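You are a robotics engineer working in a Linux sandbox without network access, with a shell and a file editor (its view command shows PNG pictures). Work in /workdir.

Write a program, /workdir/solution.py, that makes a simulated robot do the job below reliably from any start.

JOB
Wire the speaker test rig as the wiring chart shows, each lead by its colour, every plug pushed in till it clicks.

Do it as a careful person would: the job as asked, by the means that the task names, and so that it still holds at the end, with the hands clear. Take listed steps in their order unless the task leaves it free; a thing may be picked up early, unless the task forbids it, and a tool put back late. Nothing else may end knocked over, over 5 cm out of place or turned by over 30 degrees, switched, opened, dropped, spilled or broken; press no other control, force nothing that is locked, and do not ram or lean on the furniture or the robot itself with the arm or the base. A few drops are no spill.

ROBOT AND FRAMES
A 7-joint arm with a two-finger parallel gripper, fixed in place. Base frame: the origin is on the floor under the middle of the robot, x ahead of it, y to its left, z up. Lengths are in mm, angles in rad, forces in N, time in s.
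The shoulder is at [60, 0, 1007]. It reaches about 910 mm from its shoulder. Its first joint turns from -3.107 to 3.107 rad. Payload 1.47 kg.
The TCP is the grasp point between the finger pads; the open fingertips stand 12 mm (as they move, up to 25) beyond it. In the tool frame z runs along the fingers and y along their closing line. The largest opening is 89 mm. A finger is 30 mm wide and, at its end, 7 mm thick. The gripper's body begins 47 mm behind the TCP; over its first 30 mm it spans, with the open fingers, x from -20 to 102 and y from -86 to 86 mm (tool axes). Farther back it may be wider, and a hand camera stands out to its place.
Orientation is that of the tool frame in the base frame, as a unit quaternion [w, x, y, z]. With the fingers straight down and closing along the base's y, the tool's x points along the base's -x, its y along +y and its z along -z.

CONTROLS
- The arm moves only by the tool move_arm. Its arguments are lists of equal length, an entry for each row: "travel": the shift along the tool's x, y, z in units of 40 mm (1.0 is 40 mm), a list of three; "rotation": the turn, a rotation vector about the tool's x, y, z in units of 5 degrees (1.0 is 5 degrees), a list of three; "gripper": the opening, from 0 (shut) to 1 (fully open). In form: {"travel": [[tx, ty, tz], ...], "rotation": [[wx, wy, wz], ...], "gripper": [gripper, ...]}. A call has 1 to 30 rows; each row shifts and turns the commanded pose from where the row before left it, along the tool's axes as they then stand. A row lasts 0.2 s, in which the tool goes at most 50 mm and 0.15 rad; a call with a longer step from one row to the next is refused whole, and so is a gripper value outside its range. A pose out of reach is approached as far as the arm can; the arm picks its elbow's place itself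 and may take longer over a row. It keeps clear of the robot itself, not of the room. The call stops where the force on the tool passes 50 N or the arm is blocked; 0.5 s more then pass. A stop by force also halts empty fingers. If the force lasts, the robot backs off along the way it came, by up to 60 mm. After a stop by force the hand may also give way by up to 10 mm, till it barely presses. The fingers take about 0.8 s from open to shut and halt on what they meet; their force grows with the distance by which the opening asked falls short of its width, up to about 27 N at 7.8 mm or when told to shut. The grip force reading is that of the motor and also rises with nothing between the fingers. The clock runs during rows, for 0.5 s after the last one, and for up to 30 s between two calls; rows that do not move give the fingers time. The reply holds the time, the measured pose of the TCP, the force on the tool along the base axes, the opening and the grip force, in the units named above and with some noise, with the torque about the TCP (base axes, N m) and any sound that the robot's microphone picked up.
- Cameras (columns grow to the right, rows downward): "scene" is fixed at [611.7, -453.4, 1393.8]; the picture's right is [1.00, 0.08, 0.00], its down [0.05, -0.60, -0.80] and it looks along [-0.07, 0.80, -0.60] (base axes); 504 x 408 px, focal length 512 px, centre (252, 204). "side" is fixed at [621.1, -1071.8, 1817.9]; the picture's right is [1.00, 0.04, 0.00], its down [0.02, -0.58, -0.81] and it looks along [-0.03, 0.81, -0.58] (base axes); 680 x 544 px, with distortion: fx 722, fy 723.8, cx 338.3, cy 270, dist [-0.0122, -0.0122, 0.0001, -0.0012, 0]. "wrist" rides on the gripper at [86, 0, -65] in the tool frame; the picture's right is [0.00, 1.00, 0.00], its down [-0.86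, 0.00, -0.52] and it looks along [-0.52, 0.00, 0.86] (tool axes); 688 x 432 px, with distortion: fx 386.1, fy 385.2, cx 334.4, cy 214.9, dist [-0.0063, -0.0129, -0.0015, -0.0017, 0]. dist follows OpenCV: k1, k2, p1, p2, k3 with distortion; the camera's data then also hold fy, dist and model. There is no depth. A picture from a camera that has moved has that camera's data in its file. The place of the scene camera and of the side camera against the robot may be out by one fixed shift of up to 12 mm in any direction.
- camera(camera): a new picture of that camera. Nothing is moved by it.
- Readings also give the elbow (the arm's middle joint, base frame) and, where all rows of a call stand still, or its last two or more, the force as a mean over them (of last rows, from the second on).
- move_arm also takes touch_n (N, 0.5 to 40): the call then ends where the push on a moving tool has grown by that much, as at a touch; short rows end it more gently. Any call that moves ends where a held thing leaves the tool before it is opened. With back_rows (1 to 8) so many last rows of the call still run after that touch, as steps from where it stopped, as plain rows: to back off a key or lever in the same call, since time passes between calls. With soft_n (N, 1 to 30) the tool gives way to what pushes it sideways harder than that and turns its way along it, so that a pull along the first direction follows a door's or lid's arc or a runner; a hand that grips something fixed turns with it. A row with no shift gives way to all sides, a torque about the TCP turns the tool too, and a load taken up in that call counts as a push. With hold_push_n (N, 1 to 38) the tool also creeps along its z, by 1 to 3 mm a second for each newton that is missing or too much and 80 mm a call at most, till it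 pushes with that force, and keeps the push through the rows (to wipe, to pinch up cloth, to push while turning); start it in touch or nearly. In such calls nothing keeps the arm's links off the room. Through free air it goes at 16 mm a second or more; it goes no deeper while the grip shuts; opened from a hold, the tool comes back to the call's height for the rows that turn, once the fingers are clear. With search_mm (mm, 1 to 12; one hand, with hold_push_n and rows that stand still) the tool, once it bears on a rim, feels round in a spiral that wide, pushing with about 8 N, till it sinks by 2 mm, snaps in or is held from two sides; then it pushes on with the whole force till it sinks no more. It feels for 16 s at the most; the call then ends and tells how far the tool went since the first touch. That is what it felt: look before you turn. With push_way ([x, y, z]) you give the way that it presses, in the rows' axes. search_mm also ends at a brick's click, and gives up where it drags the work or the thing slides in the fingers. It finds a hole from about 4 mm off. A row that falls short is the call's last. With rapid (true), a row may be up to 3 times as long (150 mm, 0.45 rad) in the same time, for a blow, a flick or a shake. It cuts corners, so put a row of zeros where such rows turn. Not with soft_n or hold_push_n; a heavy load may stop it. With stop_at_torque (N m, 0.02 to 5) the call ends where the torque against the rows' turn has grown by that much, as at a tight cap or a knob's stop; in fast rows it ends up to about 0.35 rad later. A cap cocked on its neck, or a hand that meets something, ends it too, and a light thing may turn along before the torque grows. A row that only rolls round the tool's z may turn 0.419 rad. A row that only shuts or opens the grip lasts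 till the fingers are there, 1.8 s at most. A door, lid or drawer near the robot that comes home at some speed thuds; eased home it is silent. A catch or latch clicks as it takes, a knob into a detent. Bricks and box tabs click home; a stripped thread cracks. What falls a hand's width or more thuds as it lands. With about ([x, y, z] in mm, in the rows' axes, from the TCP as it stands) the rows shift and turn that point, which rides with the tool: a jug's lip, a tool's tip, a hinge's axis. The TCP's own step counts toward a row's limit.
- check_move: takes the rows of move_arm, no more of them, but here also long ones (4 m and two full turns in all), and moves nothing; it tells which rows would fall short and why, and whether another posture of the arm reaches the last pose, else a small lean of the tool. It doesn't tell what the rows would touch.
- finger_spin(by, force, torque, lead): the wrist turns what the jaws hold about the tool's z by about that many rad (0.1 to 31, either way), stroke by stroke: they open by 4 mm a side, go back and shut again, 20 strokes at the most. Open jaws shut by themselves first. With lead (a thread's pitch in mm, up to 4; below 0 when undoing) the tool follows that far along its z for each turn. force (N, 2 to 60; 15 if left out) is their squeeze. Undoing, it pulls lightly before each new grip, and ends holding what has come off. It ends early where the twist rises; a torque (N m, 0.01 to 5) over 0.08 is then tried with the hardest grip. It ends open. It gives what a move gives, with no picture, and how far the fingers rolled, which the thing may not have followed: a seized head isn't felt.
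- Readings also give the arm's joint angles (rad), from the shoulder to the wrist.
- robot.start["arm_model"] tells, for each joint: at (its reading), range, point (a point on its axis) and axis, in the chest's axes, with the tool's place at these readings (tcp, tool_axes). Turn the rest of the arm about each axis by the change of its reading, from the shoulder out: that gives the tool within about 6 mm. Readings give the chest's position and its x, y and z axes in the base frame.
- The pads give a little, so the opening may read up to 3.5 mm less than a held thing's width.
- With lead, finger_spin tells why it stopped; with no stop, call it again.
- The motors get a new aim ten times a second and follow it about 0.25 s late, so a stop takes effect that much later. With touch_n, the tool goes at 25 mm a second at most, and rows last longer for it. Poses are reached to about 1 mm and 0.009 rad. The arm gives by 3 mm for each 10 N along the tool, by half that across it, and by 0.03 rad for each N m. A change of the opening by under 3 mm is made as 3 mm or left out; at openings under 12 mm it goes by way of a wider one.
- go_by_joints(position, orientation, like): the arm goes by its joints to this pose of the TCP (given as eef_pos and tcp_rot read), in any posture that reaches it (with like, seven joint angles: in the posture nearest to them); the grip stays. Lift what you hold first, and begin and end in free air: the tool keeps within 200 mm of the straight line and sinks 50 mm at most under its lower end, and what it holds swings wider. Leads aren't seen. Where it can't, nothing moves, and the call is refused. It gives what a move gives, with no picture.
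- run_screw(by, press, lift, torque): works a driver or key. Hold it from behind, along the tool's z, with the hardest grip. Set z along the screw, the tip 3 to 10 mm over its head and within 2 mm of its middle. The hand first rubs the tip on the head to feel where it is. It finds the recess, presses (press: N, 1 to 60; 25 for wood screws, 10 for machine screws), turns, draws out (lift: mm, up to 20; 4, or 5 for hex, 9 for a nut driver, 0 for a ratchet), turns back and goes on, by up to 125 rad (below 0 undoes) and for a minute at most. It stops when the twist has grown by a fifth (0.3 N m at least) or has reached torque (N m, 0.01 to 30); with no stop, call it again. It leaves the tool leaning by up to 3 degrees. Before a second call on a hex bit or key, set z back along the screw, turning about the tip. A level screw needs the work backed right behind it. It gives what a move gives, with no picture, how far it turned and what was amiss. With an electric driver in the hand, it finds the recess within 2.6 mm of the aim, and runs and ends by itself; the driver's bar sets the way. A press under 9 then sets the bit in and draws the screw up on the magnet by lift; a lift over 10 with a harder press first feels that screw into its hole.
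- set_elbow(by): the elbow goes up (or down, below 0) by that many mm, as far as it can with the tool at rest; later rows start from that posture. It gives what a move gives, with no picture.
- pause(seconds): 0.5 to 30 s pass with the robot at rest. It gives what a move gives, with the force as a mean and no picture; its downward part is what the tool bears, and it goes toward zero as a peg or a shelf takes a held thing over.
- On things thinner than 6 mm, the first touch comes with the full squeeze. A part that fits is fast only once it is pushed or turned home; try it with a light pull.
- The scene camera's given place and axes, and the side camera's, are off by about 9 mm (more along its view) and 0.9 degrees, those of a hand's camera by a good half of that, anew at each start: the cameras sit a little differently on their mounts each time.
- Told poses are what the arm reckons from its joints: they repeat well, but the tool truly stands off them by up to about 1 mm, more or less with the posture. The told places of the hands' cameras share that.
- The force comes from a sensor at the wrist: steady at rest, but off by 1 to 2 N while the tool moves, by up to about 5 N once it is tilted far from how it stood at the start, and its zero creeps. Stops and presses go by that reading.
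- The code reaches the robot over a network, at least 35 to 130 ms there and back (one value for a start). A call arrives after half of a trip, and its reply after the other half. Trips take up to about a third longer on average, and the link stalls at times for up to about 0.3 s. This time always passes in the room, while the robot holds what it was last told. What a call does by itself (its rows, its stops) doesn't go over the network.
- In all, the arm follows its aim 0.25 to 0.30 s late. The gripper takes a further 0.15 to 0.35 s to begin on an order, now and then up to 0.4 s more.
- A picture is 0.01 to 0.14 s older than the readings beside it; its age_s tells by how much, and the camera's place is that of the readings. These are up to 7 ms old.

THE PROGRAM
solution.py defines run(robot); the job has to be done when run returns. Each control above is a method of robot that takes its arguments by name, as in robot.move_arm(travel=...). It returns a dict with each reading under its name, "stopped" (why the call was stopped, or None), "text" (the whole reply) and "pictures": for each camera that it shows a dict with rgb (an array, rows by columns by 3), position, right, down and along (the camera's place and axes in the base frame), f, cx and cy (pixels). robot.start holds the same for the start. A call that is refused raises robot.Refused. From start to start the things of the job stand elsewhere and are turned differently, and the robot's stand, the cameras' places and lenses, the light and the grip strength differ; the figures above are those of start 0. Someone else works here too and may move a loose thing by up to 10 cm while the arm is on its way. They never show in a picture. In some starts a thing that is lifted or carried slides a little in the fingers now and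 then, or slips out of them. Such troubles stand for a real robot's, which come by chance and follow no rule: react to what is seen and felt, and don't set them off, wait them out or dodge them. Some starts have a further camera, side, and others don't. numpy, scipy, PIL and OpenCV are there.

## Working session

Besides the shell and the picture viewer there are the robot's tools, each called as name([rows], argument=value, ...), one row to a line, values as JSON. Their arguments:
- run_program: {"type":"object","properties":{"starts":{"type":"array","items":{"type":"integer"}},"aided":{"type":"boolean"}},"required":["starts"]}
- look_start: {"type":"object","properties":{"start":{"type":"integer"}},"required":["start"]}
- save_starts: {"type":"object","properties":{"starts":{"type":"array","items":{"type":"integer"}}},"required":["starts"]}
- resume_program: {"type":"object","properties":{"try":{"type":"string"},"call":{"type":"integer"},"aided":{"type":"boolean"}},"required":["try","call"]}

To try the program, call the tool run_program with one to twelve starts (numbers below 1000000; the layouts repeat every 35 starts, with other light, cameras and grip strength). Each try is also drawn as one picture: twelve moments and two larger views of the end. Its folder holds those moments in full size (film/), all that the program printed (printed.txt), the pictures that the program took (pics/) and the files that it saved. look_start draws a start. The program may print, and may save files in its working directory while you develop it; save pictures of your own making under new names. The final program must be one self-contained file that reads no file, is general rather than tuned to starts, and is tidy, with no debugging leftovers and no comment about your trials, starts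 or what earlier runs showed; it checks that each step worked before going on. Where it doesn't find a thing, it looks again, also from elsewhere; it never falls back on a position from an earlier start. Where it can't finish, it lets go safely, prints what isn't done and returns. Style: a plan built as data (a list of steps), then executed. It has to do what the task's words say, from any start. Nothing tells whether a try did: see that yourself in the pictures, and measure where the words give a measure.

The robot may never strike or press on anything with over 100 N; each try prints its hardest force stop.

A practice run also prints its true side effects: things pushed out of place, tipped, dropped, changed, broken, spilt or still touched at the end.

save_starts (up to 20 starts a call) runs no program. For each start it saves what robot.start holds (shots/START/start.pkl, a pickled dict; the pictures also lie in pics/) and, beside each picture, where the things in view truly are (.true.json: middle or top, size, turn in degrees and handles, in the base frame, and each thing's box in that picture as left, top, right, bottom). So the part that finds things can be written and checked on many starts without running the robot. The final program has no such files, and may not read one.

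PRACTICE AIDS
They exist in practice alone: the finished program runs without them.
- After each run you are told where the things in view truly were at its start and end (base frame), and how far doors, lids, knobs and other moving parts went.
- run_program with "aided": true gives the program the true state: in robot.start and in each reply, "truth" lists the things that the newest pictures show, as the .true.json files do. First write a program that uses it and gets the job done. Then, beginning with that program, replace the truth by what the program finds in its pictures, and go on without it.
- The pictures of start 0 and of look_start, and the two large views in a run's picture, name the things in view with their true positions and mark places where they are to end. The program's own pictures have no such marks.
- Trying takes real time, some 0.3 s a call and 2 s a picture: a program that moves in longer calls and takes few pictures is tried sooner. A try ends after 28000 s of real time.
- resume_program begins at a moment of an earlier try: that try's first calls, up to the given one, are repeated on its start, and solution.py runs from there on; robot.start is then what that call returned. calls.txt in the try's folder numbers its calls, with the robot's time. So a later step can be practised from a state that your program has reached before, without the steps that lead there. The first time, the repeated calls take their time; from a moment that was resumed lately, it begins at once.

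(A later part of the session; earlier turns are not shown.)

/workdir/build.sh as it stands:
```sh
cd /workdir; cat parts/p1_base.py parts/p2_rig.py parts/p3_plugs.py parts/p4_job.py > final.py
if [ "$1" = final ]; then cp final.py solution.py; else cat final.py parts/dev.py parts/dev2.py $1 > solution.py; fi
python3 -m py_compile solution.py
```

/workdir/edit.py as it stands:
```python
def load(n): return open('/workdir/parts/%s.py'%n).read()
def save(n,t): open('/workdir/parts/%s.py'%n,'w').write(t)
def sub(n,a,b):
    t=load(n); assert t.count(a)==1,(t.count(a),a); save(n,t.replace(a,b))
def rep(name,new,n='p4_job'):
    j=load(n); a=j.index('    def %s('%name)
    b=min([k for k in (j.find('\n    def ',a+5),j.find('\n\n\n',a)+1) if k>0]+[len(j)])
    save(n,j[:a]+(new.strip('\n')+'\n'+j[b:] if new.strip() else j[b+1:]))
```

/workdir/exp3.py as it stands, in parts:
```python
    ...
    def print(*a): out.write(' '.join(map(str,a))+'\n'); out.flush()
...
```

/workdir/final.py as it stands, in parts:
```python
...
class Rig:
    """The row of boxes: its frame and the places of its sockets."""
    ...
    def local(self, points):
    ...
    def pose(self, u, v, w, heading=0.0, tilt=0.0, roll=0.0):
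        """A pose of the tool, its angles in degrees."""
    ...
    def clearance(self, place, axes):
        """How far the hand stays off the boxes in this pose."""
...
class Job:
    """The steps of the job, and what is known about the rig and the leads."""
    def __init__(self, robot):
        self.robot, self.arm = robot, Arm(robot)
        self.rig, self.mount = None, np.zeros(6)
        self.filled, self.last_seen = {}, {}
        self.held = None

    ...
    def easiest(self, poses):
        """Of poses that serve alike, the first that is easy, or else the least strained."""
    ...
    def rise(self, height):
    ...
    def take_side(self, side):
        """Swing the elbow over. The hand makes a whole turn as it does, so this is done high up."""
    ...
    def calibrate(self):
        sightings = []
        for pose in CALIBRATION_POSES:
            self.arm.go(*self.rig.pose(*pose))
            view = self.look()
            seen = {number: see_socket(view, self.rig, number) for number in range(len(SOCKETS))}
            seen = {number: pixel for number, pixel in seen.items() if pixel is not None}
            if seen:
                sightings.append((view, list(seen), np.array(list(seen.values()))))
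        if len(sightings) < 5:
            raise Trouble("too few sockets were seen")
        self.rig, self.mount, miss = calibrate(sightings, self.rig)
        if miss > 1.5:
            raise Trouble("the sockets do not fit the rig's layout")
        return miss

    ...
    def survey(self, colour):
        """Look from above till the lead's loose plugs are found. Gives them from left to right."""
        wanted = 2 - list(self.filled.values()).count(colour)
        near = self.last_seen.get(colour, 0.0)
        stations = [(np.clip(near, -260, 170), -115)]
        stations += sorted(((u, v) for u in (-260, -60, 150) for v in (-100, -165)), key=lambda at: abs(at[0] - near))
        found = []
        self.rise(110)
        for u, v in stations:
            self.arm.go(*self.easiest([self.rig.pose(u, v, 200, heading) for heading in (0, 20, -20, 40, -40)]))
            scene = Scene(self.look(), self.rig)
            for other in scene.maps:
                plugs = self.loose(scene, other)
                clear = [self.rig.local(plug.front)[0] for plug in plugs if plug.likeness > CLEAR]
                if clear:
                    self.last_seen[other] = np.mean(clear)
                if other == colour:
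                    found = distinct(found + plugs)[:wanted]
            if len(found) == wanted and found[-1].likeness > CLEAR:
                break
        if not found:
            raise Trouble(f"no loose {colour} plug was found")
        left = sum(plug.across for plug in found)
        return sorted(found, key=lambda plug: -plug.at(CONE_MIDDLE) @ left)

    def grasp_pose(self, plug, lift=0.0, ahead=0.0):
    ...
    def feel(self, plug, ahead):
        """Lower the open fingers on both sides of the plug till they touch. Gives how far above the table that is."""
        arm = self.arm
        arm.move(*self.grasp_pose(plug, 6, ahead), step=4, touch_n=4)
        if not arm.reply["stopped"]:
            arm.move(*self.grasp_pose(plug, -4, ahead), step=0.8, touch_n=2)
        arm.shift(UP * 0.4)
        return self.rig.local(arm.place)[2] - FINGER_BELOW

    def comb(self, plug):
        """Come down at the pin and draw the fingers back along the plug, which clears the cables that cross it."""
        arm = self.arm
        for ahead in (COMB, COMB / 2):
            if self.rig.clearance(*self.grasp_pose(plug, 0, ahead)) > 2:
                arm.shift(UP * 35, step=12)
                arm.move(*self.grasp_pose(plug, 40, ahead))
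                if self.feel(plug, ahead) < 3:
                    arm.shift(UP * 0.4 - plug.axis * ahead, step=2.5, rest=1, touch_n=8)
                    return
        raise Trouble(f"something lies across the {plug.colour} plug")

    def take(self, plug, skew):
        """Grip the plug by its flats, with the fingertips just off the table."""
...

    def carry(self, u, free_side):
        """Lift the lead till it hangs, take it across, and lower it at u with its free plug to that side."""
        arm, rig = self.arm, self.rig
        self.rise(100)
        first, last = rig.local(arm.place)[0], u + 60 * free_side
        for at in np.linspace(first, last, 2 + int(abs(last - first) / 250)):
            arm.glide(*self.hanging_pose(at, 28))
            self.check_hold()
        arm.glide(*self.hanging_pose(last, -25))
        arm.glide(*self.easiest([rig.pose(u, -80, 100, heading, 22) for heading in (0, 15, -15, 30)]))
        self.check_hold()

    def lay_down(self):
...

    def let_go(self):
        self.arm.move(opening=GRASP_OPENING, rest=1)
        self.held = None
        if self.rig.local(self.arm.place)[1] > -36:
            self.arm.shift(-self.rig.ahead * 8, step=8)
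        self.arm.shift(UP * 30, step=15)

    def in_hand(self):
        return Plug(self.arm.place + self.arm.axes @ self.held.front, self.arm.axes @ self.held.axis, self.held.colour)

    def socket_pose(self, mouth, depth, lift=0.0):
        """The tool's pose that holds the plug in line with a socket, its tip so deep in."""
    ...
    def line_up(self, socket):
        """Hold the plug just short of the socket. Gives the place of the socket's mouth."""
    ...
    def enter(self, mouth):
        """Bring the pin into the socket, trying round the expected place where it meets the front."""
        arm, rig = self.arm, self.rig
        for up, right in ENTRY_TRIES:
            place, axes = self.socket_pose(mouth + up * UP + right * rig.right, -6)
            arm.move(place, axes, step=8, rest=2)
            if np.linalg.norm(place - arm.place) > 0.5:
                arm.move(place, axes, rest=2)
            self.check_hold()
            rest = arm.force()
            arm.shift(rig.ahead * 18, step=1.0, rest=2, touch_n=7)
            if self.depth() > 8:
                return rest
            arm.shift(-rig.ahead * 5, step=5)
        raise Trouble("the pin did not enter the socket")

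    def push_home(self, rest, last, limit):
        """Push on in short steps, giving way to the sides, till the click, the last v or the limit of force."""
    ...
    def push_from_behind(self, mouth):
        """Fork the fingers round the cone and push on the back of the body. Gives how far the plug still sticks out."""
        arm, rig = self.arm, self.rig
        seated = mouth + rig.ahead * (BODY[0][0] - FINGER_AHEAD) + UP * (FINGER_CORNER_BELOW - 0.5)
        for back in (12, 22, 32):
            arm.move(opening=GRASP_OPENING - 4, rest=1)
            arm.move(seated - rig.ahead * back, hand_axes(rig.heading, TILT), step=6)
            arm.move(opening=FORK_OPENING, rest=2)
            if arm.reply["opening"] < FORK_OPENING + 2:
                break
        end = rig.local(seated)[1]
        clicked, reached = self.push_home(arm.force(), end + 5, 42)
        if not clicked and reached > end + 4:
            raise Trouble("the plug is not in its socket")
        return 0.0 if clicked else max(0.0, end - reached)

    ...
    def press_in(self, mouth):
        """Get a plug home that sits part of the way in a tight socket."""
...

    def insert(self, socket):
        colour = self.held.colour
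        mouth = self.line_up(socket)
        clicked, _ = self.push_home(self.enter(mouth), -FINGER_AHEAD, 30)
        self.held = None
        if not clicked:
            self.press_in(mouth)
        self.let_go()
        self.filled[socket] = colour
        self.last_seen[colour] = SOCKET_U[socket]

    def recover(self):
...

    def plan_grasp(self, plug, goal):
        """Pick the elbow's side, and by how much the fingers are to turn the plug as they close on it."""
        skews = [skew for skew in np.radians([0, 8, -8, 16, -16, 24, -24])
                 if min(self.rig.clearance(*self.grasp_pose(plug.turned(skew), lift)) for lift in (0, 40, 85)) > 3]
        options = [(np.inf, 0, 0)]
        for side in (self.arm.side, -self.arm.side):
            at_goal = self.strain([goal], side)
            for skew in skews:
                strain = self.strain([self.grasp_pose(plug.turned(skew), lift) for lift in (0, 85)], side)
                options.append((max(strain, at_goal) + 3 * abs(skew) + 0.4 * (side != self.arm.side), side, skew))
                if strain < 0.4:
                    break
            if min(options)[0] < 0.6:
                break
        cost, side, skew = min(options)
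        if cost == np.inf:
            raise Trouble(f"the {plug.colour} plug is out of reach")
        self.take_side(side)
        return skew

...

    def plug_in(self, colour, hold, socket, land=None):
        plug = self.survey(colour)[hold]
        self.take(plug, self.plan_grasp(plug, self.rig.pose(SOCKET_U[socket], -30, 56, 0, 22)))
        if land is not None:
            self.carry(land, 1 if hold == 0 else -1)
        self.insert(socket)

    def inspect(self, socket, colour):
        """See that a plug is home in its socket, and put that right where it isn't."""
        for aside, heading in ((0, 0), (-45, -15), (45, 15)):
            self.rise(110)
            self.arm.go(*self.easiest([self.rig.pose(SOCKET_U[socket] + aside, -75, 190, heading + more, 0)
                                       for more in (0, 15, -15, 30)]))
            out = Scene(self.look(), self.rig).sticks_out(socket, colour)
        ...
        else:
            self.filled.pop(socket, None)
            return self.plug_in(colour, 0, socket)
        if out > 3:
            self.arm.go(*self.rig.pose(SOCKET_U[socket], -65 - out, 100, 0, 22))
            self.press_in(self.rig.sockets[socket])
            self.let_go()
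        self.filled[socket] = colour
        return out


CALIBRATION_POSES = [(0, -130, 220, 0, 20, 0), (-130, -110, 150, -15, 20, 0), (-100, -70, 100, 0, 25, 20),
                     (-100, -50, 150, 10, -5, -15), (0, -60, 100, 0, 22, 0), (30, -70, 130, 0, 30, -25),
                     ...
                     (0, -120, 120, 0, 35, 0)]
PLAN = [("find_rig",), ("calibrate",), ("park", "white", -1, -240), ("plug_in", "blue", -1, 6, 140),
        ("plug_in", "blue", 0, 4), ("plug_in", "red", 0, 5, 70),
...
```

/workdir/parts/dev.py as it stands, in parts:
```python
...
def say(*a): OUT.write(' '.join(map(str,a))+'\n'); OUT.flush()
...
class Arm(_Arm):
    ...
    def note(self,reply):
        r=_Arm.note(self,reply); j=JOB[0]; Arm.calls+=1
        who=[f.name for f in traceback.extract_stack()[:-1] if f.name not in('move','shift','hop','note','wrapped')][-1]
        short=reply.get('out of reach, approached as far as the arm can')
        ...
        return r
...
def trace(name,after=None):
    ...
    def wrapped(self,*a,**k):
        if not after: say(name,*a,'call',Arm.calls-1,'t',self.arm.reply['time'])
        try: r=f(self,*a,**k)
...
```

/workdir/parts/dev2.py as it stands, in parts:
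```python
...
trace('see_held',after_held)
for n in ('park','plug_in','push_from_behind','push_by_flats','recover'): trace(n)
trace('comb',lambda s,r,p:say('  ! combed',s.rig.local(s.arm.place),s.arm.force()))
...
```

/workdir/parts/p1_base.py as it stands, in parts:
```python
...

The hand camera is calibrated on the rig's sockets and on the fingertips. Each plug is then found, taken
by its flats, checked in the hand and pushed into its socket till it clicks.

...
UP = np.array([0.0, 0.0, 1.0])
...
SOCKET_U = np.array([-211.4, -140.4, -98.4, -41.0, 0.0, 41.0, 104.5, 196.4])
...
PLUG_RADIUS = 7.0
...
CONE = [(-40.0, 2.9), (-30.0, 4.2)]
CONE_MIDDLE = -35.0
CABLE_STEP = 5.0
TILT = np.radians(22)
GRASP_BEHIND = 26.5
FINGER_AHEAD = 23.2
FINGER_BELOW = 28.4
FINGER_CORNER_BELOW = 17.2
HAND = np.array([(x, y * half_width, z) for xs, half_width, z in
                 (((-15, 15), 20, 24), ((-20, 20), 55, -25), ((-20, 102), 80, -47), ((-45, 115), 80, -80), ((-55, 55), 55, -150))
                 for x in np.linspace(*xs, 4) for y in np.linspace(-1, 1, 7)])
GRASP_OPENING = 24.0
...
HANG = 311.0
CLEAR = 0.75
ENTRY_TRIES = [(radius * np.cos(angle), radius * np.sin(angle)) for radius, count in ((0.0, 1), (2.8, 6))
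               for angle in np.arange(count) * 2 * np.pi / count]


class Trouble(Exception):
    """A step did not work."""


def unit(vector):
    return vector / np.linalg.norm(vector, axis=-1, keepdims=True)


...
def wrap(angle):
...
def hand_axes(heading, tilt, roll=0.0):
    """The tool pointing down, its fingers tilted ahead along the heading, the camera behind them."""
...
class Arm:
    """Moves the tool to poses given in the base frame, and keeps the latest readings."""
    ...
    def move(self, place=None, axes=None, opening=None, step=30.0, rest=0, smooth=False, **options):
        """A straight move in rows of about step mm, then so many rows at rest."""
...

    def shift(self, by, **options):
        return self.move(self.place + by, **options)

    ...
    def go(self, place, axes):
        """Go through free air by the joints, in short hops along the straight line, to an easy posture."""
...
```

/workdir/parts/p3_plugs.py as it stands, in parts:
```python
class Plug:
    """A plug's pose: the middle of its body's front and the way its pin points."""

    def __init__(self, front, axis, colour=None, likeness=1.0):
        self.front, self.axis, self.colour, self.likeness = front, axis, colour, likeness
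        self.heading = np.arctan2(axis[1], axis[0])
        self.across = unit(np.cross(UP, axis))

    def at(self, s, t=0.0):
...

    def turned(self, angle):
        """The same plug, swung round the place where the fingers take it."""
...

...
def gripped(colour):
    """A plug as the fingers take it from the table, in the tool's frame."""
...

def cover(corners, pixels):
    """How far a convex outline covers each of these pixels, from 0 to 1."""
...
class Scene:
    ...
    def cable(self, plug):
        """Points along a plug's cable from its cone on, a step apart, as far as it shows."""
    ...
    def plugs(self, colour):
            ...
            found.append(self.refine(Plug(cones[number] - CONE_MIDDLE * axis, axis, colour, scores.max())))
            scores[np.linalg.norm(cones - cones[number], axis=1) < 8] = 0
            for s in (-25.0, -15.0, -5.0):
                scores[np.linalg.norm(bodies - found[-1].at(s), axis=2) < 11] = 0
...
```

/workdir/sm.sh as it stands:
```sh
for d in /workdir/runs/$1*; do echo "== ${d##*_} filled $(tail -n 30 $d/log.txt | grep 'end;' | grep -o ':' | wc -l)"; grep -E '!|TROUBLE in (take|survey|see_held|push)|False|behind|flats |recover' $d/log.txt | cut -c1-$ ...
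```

```bash
cd /workdir && cp -r parts parts_v2 && python3 - <<'E'
from edit import *
sub('p1_base','''    def shift(self, by, **options):''','''    def reach(self, place, axes, **options):
        """Move and come to rest, then make up for what the arm has missed, as it does after a hard push."""
        for _ in range(3):
            self.move(place, axes, rest=2, **options)
            if np.linalg.norm(place - self.place) < 0.7:
                break

    def shift(self, by, **options):''')
sub('p1_base','''class Trouble(Exception):
    """A step did not work."""
''','''class Trouble(Exception):
    """A step did not work."""


class Awkward(Trouble):
    """A plug can't be gripped as it lies."""
''')
sub('p1_base','''The hand camera is calibrated on the rig's sockets and on the fingertips. Each plug is then found, taken
by its flats, checked in the hand and pushed into its socket till it clicks.''','''The hand camera is calibrated on the rig's sockets. Each plug is then found, taken by its flats, measured
in the hand and pushed into its socket till it clicks. A lead is lifted by its first plug till it hangs,
and is lowered so that its second plug comes to lie free in front of the boxes.''')
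sub('p3_plugs','''    """A plug's pose: the middle of its body's front and the way its pin points."""

    def __init__(self, front, axis, colour=None, likeness=1.0):
        self.front, self.axis, self.colour, self.likeness = front, axis, colour, likeness
''','''    """A plug's pose: the middle of its body's front and the way its pin points. Its cable, if traced, is a row of points."""

    def __init__(self, front, axis, colour=None, likeness=1.0):
        self.front, self.axis, self.colour, self.likeness, self.cable = front, axis, colour, likeness, None
''')
sub('p3_plugs','''def cover(corners''','''def left_to_right(plugs):
    """A lead's plugs in the order in which they would lie if its cable did not cross itself."""
    far = min(18, *(len(plug.cable) - 1 for plug in plugs))
    left = np.cross(UP, sum(plug.front - plug.cable[far] for plug in plugs))
    return sorted(plugs, key=lambda plug: -plug.cable[far] @ left)


def cover(corners''')
sub('p3_plugs','''            scores[np.linalg.norm(cones - cones[number], axis=1) < 8] = 0
''','''            found[-1].cable = self.cable(found[-1])
            scores[np.linalg.norm(cones - cones[number], axis=1) < 8] = 0
''')
sub('p4_job','''        left = sum(plug.across for plug in found)
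        return sorted(found, key=lambda plug: -plug.at(CONE_MIDDLE) @ left)
''','''        return left_to_right(found)
''')
sub('p4_job','''self.filled, self.last_seen = {}, {}''','''self.filled, self.home, self.last_seen = {}, set(), {}''')
sub('p4_job','''        raise Trouble(f"something lies across''','''        raise Awkward(f"something lies across''')
rep('let_go','''
    def let_go(self):
        arm = self.arm
        arm.move(opening=GRASP_OPENING, rest=1)
        self.held = None
        if self.rig.local(arm.place)[1] > -36:
            arm.reach(arm.place - self.rig.ahead * 10, arm.axes, step=10)
        arm.shift(UP * 30, step=15)
''')
sub('p4_job','''            place, axes = self.socket_pose(mouth + up * UP + right * rig.right, -6)
            arm.move(place, axes, step=8, rest=2)
            if np.linalg.norm(place - arm.place) > 0.5:
                arm.move(place, axes, rest=2)
''','''            arm.reach(*self.socket_pose(mouth + up * UP + right * rig.right, -6), step=8)
''')
sub('p4_job','''            arm.move(opening=GRASP_OPENING - 4, rest=1)
            arm.move(seated - rig.ahead * back, hand_axes(rig.heading, TILT), step=6)
''','''            arm.move(opening=GRASP_OPENING, rest=1)
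            arm.reach(seated - rig.ahead * back, hand_axes(rig.heading, TILT), step=6)
''')
sub('p4_job','''        arm.move(opening=GRASP_OPENING - 4, rest=1)
        arm.move(mouth - rig.ahead * (out + GRASP_BEHIND + 2) + UP * (FINGER_BELOW - PLUG_RADIUS), step=6, rest=2)
''','''        arm.move(opening=GRASP_OPENING, rest=1)
        arm.reach(mouth - rig.ahead * (out + GRASP_BEHIND + 2) + UP * (FINGER_BELOW - PLUG_RADIUS), arm.axes, step=6)
''')
rep('insert','''
    def insert(self, socket):
        mouth = self.line_up(socket)
        rest = self.enter(mouth)
        self.filled[socket], self.last_seen[self.held.colour], self.held = self.held.colour, SOCKET_U[socket], None
        clicked, _ = self.push_home(rest, -FINGER_AHEAD, 30)
        if not clicked:
            self.press_in(mouth)
        self.home.add(socket)
        self.let_go()
''')
rep('plan_grasp','''
    def plan_grasp(self, plug, goals, most):
        """The cost, the elbow's side and the angle by which the fingers turn the plug as they close, for the best grasp."""
        skews = [skew for skew in np.radians(sorted(range(-most, most + 1, 8), key=abs))
                 if min(self.rig.clearance(*self.grasp_pose(plug.turned(skew), lift)) for lift in (0, 40, 85)) > 3]
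        options = [(np.inf, 0, 0)]
        for side in (self.arm.side, -self.arm.side):
            for skew in skews:
                strain = self.strain([self.grasp_pose(plug.turned(skew), lift) for lift in (0, 85)] + goals, side)
                options.append((strain + 3 * abs(skew) + 0.4 * (side != self.arm.side), side, skew))
                if strain < 0.4:
                    break
            if min(options)[0] < 0.6:
                break
        return min(options)

    def draw_out(self, plug):
        """Pinch an awkward plug at any angle, or else its cable, and draw it to where it can be gripped."""
        arm, rig = self.arm, self.rig
        spine = np.r_[plug.at(np.arange(-5.0, CONE[0][0], -CABLE_STEP)), plug.cable]
        for number in range(3, len(spine) - 2, 4):
            u, v, _ = rig.local(spine[number])
            axis = unit((spine[number - 2] - spine[number + 2]) * [1, 1, 0])
            pieces = [Plug(rig.at(u, v, PLUG_RADIUS) + 20 * way, way) for way in (axis, -axis)]
            (cost, side, skew), piece = min(((self.plan_grasp(piece, [], 56), piece) for piece in pieces), key=lambda pair: pair[0])
            if cost == np.inf:
                continue
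            self.take_side(side)
            piece = piece.turned(skew)
            arm.go(*self.grasp_pose(piece, 85))
            arm.move(*self.grasp_pose(piece, 40), opening=GRASP_OPENING + 35 * abs(skew))
            if self.feel(piece, 0.0) < 4.3:
                arm.move(opening=0, rest=1)
                if 2 < arm.reply["opening"] < 17:
                    u = rig.local(spine[min(number + 10, len(spine) - 1)])[0]
                    heading = np.degrees(wrap(piece.heading - skew - plug.heading))
                    aims = [rig.pose(np.clip(u, -290, 190), -125 - 2.5 * number, 36, np.clip(heading, -most, most), 22)
                            for most in (80, 60, 40, 20)]
                    arm.shift(UP * 7)
                    arm.move(*self.easiest(aims), step=8, touch_n=8)
                    arm.shift(-UP * 6, step=3, touch_n=3)
                    return self.let_go()
            self.let_go()
            self.rise(110)

    def pick_up(self, plug, goal):
        try:
            cost, side, skew = self.plan_grasp(plug, [goal], 24)
            if cost == np.inf:
                raise Awkward(f"the {plug.colour} plug is out of reach")
            self.take_side(side)
            self.take(plug, skew)
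        except Awkward:
            self.rise(110)
            self.draw_out(plug)
            raise
''')
rep('park','''
    def park(self, colour, hold, u, limit):
        """Move a lead out of the way if it lies to the right of the limit."""
        plugs = self.survey(colour)
        if np.mean([self.rig.local(plug.cable)[:, 0].mean() for plug in plugs]) > limit:
            self.pick_up(plugs[hold], self.rig.pose(u, -100, 30, 0, 22))
            self.carry(u, hold)
            self.lay_down()
            self.last_seen[colour] = u + 45 * FREE_SIDE[hold]
''')
rep('plug_in','''
    def plug_in(self, colour, hold, socket, land=None):
        if socket in self.filled:
            return self.inspect(socket, colour)
        self.pick_up(self.survey(colour)[hold], self.rig.pose(SOCKET_U[socket], -30, 56, 0, 22))
        if land is not None:
            self.carry(land, hold)
        self.insert(socket)
''')
sub('p4_job','''    def carry(self, u, free_side):
        """Lift the lead till it hangs, take it across, and lower it at u with its free plug to that side."""''','''    def carry(self, u, hold):
        """Lift the lead till it hangs, take it across, and lower it so that the held plug comes over u."""''')
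sub('p4_job','u + 60 * free_side','u + 60 * FREE_SIDE[hold]')
sub('p1_base','''CLEAR = 0.75
''','''CLEAR = 0.75
LEFT, RIGHT = 0, -1
FREE_SIDE = {LEFT: 1, RIGHT: -1}
''')
j=load('p4_job')
a=j.index('            self.filled.pop(socket, None)'); b=j.index('\n\nCALIBRATION_POSES')
j=j[:a]+'''            self.filled.pop(socket, None)
            self.home.discard(socket)
            return self.plug_in(colour, LEFT, socket)
        self.filled[socket] = colour
        if out > 3 or socket not in self.home:
            self.arm.go(*self.rig.pose(SOCKET_U[socket], -65 - max(out, 0), 100, 0, 22))
            self.press_in(self.rig.sockets[socket])
            self.home.add(socket)
            self.let_go()
        return out
'''+j[b:]
a=j.index('PLAN = ['); b=j.index('PLAN += ')
j=j[:a]+'''PLAN = [("find_rig",), ("calibrate",), ("park", "white", RIGHT, -240, -200), ("park", "red", LEFT, -65, 10),
        ("plug_in", "blue", LEFT, 4, -30), ("plug_in", "blue", RIGHT, 6),
        ("plug_in", "red", LEFT, 5, 70), ("plug_in", "red", RIGHT, 7),
        ("plug_in", "yellow", RIGHT, 3, -10), ("plug_in", "yellow", LEFT, 2),
        ("plug_in", "white", RIGHT, 1, -110), ("plug_in", "white", LEFT, 0)]
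'''+j[b:]
save('p4_job',j)
d=load('dev2'); d=d.replace("'push_by_flats','recover')","'push_by_flats','recover','draw_out')"); save('dev2',d)
d=load('dev'); d=d.replace("not in('move','shift','hop','note','wrapped')","not in('move','shift','hop','note','wrapped','reach')"); save('dev',d)
E
sh build.sh
cat > x_t2.py <<'E'
def resume(robot,run,filled,side=1):
    job=Job(robot)
    l=[l for l in pickle.load(open('/workdir/runs/%s/log.pkl'%run,'rb')) if l['tag']=='look'][-1]
    job.rig=Rig(*l['rig']); job.mount=l['mount']; job.filled=dict(filled); job.home=set(filled); job.arm.side=side
    return job
E
python3 - <<'E'
import pickle,numpy as np
l=[l for l in pickle.load(open('/workdir/runs/019_start1067/log.pkl','rb')) if l['tag']=='look'][-1]
print(l['rig'],list(l['mount']))
E
```

```text
(array([593.74614614, 220.16248338, 739.38831561]), np.float64(0.7831828816836917)) [np.float64(0.0042368982984857355), np.float64(0.0028941129132987785), np.float64(-0.004106059087893823), np.float64(2.0962601197788113), np.float64(-0.21907520967270744), np.float64(5.6226769904376335)]
```

```bash
cd /workdir && rm x_t1.py x_t2.py && cat > mkres.py <<'E'
"""mkres.py RUN CALL 'plan expression' [extra file] -> builds a solution that resumes with that try's rig"""
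import sys,pickle,glob,os
run=glob.glob('runs/%s*'%sys.argv[1])[0]; call=int(sys.argv[2])
L=pickle.load(open(run+'/log.pkl','rb'))
looks=[l for l in L if l['tag']=='look']; l=looks[-1]
filled=[x for x in looks if x['call']>=call][0]['filled']
ang=[x for x in L if x['tag']=='move' and x['call']<=call][-1]['angles']
open('x_res.py','w').write('''
_init=Job.__init__
def init(self,robot):
    _init(self,robot); self.rig=Rig(%r,%r); self.mount=np.array(%r); self.filled=%r; self.home=set(self.filled); self.arm.side=%d; Arm.calls=%d
Job.__init__=init
%s
PLAN=%s
'''%(l['rig'][0].tolist(),float(l['rig'][1]),l['mount'].tolist(),filled,1 if ang[2]<0 else -1,call+1,open(sys.argv[4]).read() if len(sys.argv)>4 else '',sys.argv[3]))
os.system('sh build.sh x_res.py'); print(filled,ang)
E
python3 mkres.py 019_start1067 111 '[("plug_in","blue",LEFT,4)]'
```

```text
{6: 'blue'} [-0.969  1.443  1.555  1.864 -1.491  1.187 -3.025]
```

resume_program(try="019_start1067", call=111)

```text
start 1067: the program ran to its end; ended at 266 s after 70 calls; force stops 0; side effects: none; picture: runs/021_start1067/film.png
truly, at the start (base frame, mm): white lead middle [523.0, 5.0, 746.0]; white plug middle [539.0, 99.0, 747.0], turned -27.0 degrees; white plug middle [588.0, 74.0, 747.0], turned -25.0 degrees; yellow lead middle [354.0, 213.0, 743.0]; yellow plug middle [419.0, 283.0, 747.0], turned -59.0 degrees; yellow plug middle [446.0, 237.0, 747.0], turned -59.0 degrees; blue lead middle [573.0, -50.0, 744.0]; blue plug middle [617.0, 33.0, 747.0], turned -46.0 degrees; blue plug middle [656.0, -5.0, 747.0], turned -43.0 degrees; red lead middle [433.0, 135.0, 743.0]; red plug middle [490.0, 210.0, 747.0], turned -54.0 degrees; red plug middle [522.0, 166.0, 747.0], turned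 -54.0 degrees
truly, at the end (base frame, mm): white lead middle [298.0, 280.0, 745.0]; white plug middle [265.0, 387.0, 747.0], turned 5.0 degrees; white plug middle [363.0, 347.0, 748.0], turned -22.0 degrees; yellow lead middle [357.0, 208.0, 743.0]; yellow plug middle [417.0, 282.0, 747.0], turned -55.0 degrees; yellow plug middle [447.0, 236.0, 747.0], turned -57.0 degrees; blue lead middle [582.0, 121.0, 768.0]; blue plug middle [590.0, 216.0, 774.0], turned 135.0 degrees; blue plug middle [663.0, 141.0, 774.0], turned 135.0 degrees; red lead middle [433.0, 135.0, 743.0]; red plug middle [490.0, 210.0, 747.0], turned -54.0 degrees; red plug middle [522.0, 167.0, 747.0], turned -54.0 degrees; wiring chart middle [727.0, 429.0, 873.0], turned -58.0 degrees; duster middle [406.0, 561.0, 759.0], its own corners [[500.0, 599.0, 741.0], [440.0, 499.0, 741.0], [331.0, 573.0, 748.0], [411.0, 636.0, 751.0]], 18% lying open
the blue plug is out of reach
```

```bash
cd /workdir && cut -c1-200 runs/021_start1067/log.txt; python3 - <<'E'
import pickle,numpy as np
np.set_printoptions(suppress=True,precision=1,linewidth=220)
L=pickle.load(open('/workdir/runs/021_start1067/log.pkl','rb'))
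for l in L:
    if l['tag']=='move' and l['who'] in('draw_out','feel','let_go') and l['call']<150: print(l['call'],l['who'],l['at'],l['force'],l['opening'],(l['stopped'] or '')[:30],l['heard'])
E
python3 looks.py 021_start1067 survey hover see_held
```

```text
plug_in blue 0 4 call 111 t 166.6
  found (25,-38,7 h81 p0)0.90 | true
draw_out <<run_path>.Plug object at 0x7f52abbe2fd0> call 114 t 169.0
   ! draw_out call 140 [ 88.3 -67.5  35.7] stopped in row 5: the force on the tool changed by as much a  
  TROUBLE in plug_in the blue plug is out of reach
recover call 143 t 213.2
plug_in blue 0 4 call 145 t 215.2
  found (27,-116,7 h119 p0)0.88 | true
  took at [  50.1 -106.8   30. ] 13.9 27.6 side 1 skew -24
  held tip-nom [-0.7  0.1 -3.7] p0 sock [ 0.1  0.  -0.2]
  held tip-nom [-0.7  0.8 -3.6] p0 sock [ 0.2 -0.   0.1]
  pushed True [  1.  -25.9  57.3] gave [ 0.2 -0.5] [0, 3, 4, 7, 10, 9, 10, 11, 9]
end; filled {6: 'blue', 4: 'blue'} calls 182
126 draw_out [ 66.3 -49.9  67.8] [ 0.1  0.2 -0.3] 57.8  None
127 feel [ 66.2 -50.1  52.9] [-1.1 -0.2  0.7] 57.8 stopped in row 7: the force on None
128 feel [ 66.3 -50.   53.1] [-0.6  0.3 -0.2] 57.8  None
129 let_go [ 66.3 -50.   53.1] [-0.3  0.1 -0.2] 23.8  None
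130 let_go [ 66.4 -49.8  83.6] [-0.1  0.4 -0.3] 23.8  None
134 draw_out [ 80.5 -53.9  67.7] [-0.2 -0.4 -0.6] 57.8  None
135 feel [ 79.2 -53.6  35.4] [ 0.3 -0.1  0.9] 58.1  None
136 feel [ 79.7 -52.4  26.3] [ 0.1 -0.1  0.1] 58.1 stopped in row 13: the force o None
137 feel [ 79.7 -52.5  26.4] [ 0.1 -0.1  0.1] 57.8  None
138 draw_out [ 85.3 -56.7  29.5] [ 2.5 -3.7  3.9] 4.0  None
139 draw_out [ 84.6 -57.2  32.3] [ 6.6 -4.  -3.3] 4.0  None
140 draw_out [ 88.3 -67.5  35.7] [ 0.1  1.9 -0.9] 4.0 stopped in row 5: the force on None
141 draw_out [ 89.2 -67.3  31.3] [0.6 2.9 1.4] 4.0  None
142 let_go [ 88.6 -68.8  29.9] [0.1 1.  0.3] 24.1  None
143 let_go [ 89.3 -68.7  59.4] [-0.4  0.7 -0.4] 24.1  None
144 let_go [ 89.  -68.4  59.7] [-0.4  0.4 -0.4] 24.1  None
145 let_go [ 88.4 -68.5  90.1] [-0.6  0.2 -0.2] 24.1  None
```

View /workdir/tmp/a.png

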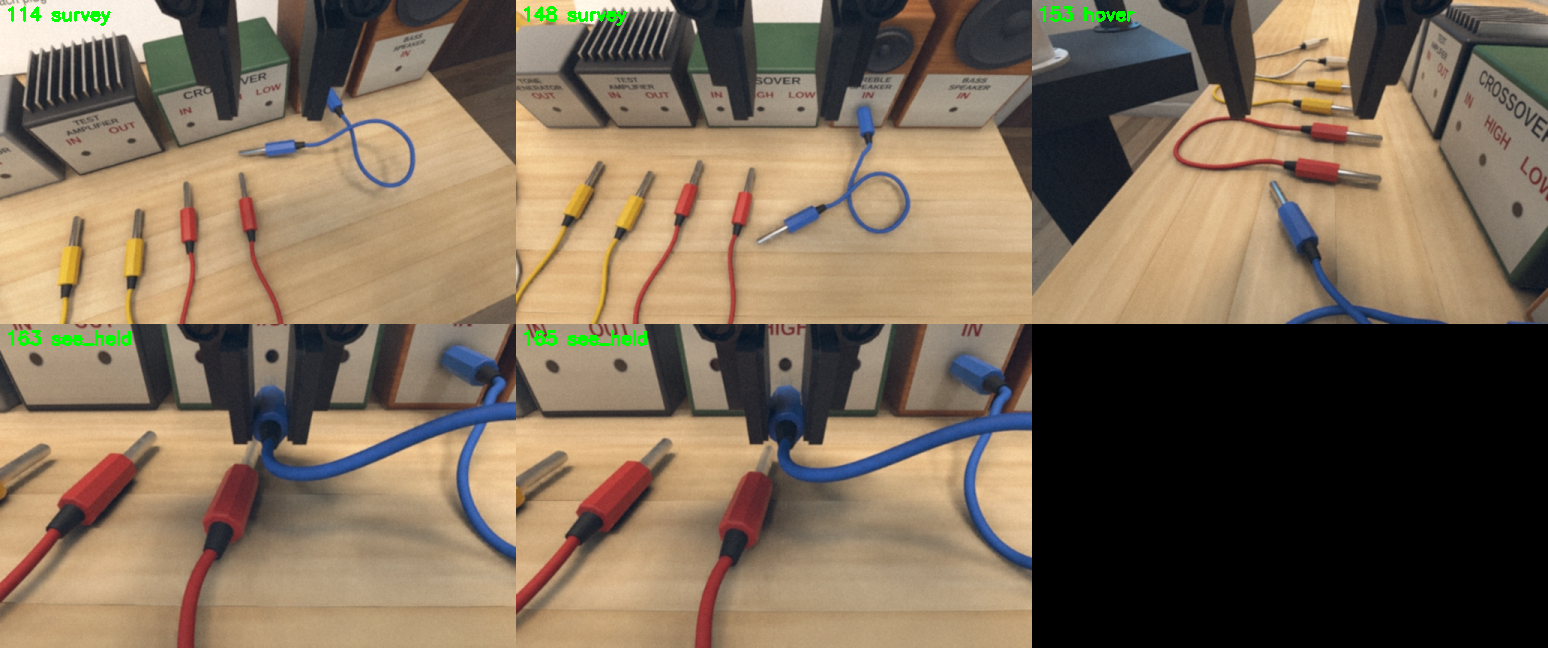

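```bash
cd /workdir && python3 - <<'E'
from edit import *
sub('p4_job','''        arm.shift(UP * 0.4)
        return''','''        arm.shift(UP * (0.4 + FINGER_ARC * (arm.reply["opening"] - GRASP_OPENING)))
        return''')
sub('p1_base','''FINGER_CORNER_BELOW = 17.2
''','''FINGER_CORNER_BELOW = 17.2
FINGER_ARC = 0.05
''')
sub('p4_job','''            u, v, _ = rig.local(spine[number])
''','''            u, v, _ = rig.local(spine[number])
            if v > -75 and any(abs(u - SOCKET_U[socket]) < 45 for socket in self.filled):
                continue
''')
d=load('dev'); d=d.replace("say(name,*a,'call'","say(name,*[x for x in a if isinstance(x,(int,str))],'call'"); save('dev',d)
E
sed -i "s/behind|flats |recover/behind|flats |recover|draw_out/" sm.sh; sh build.sh
```

```text
(no output)
```

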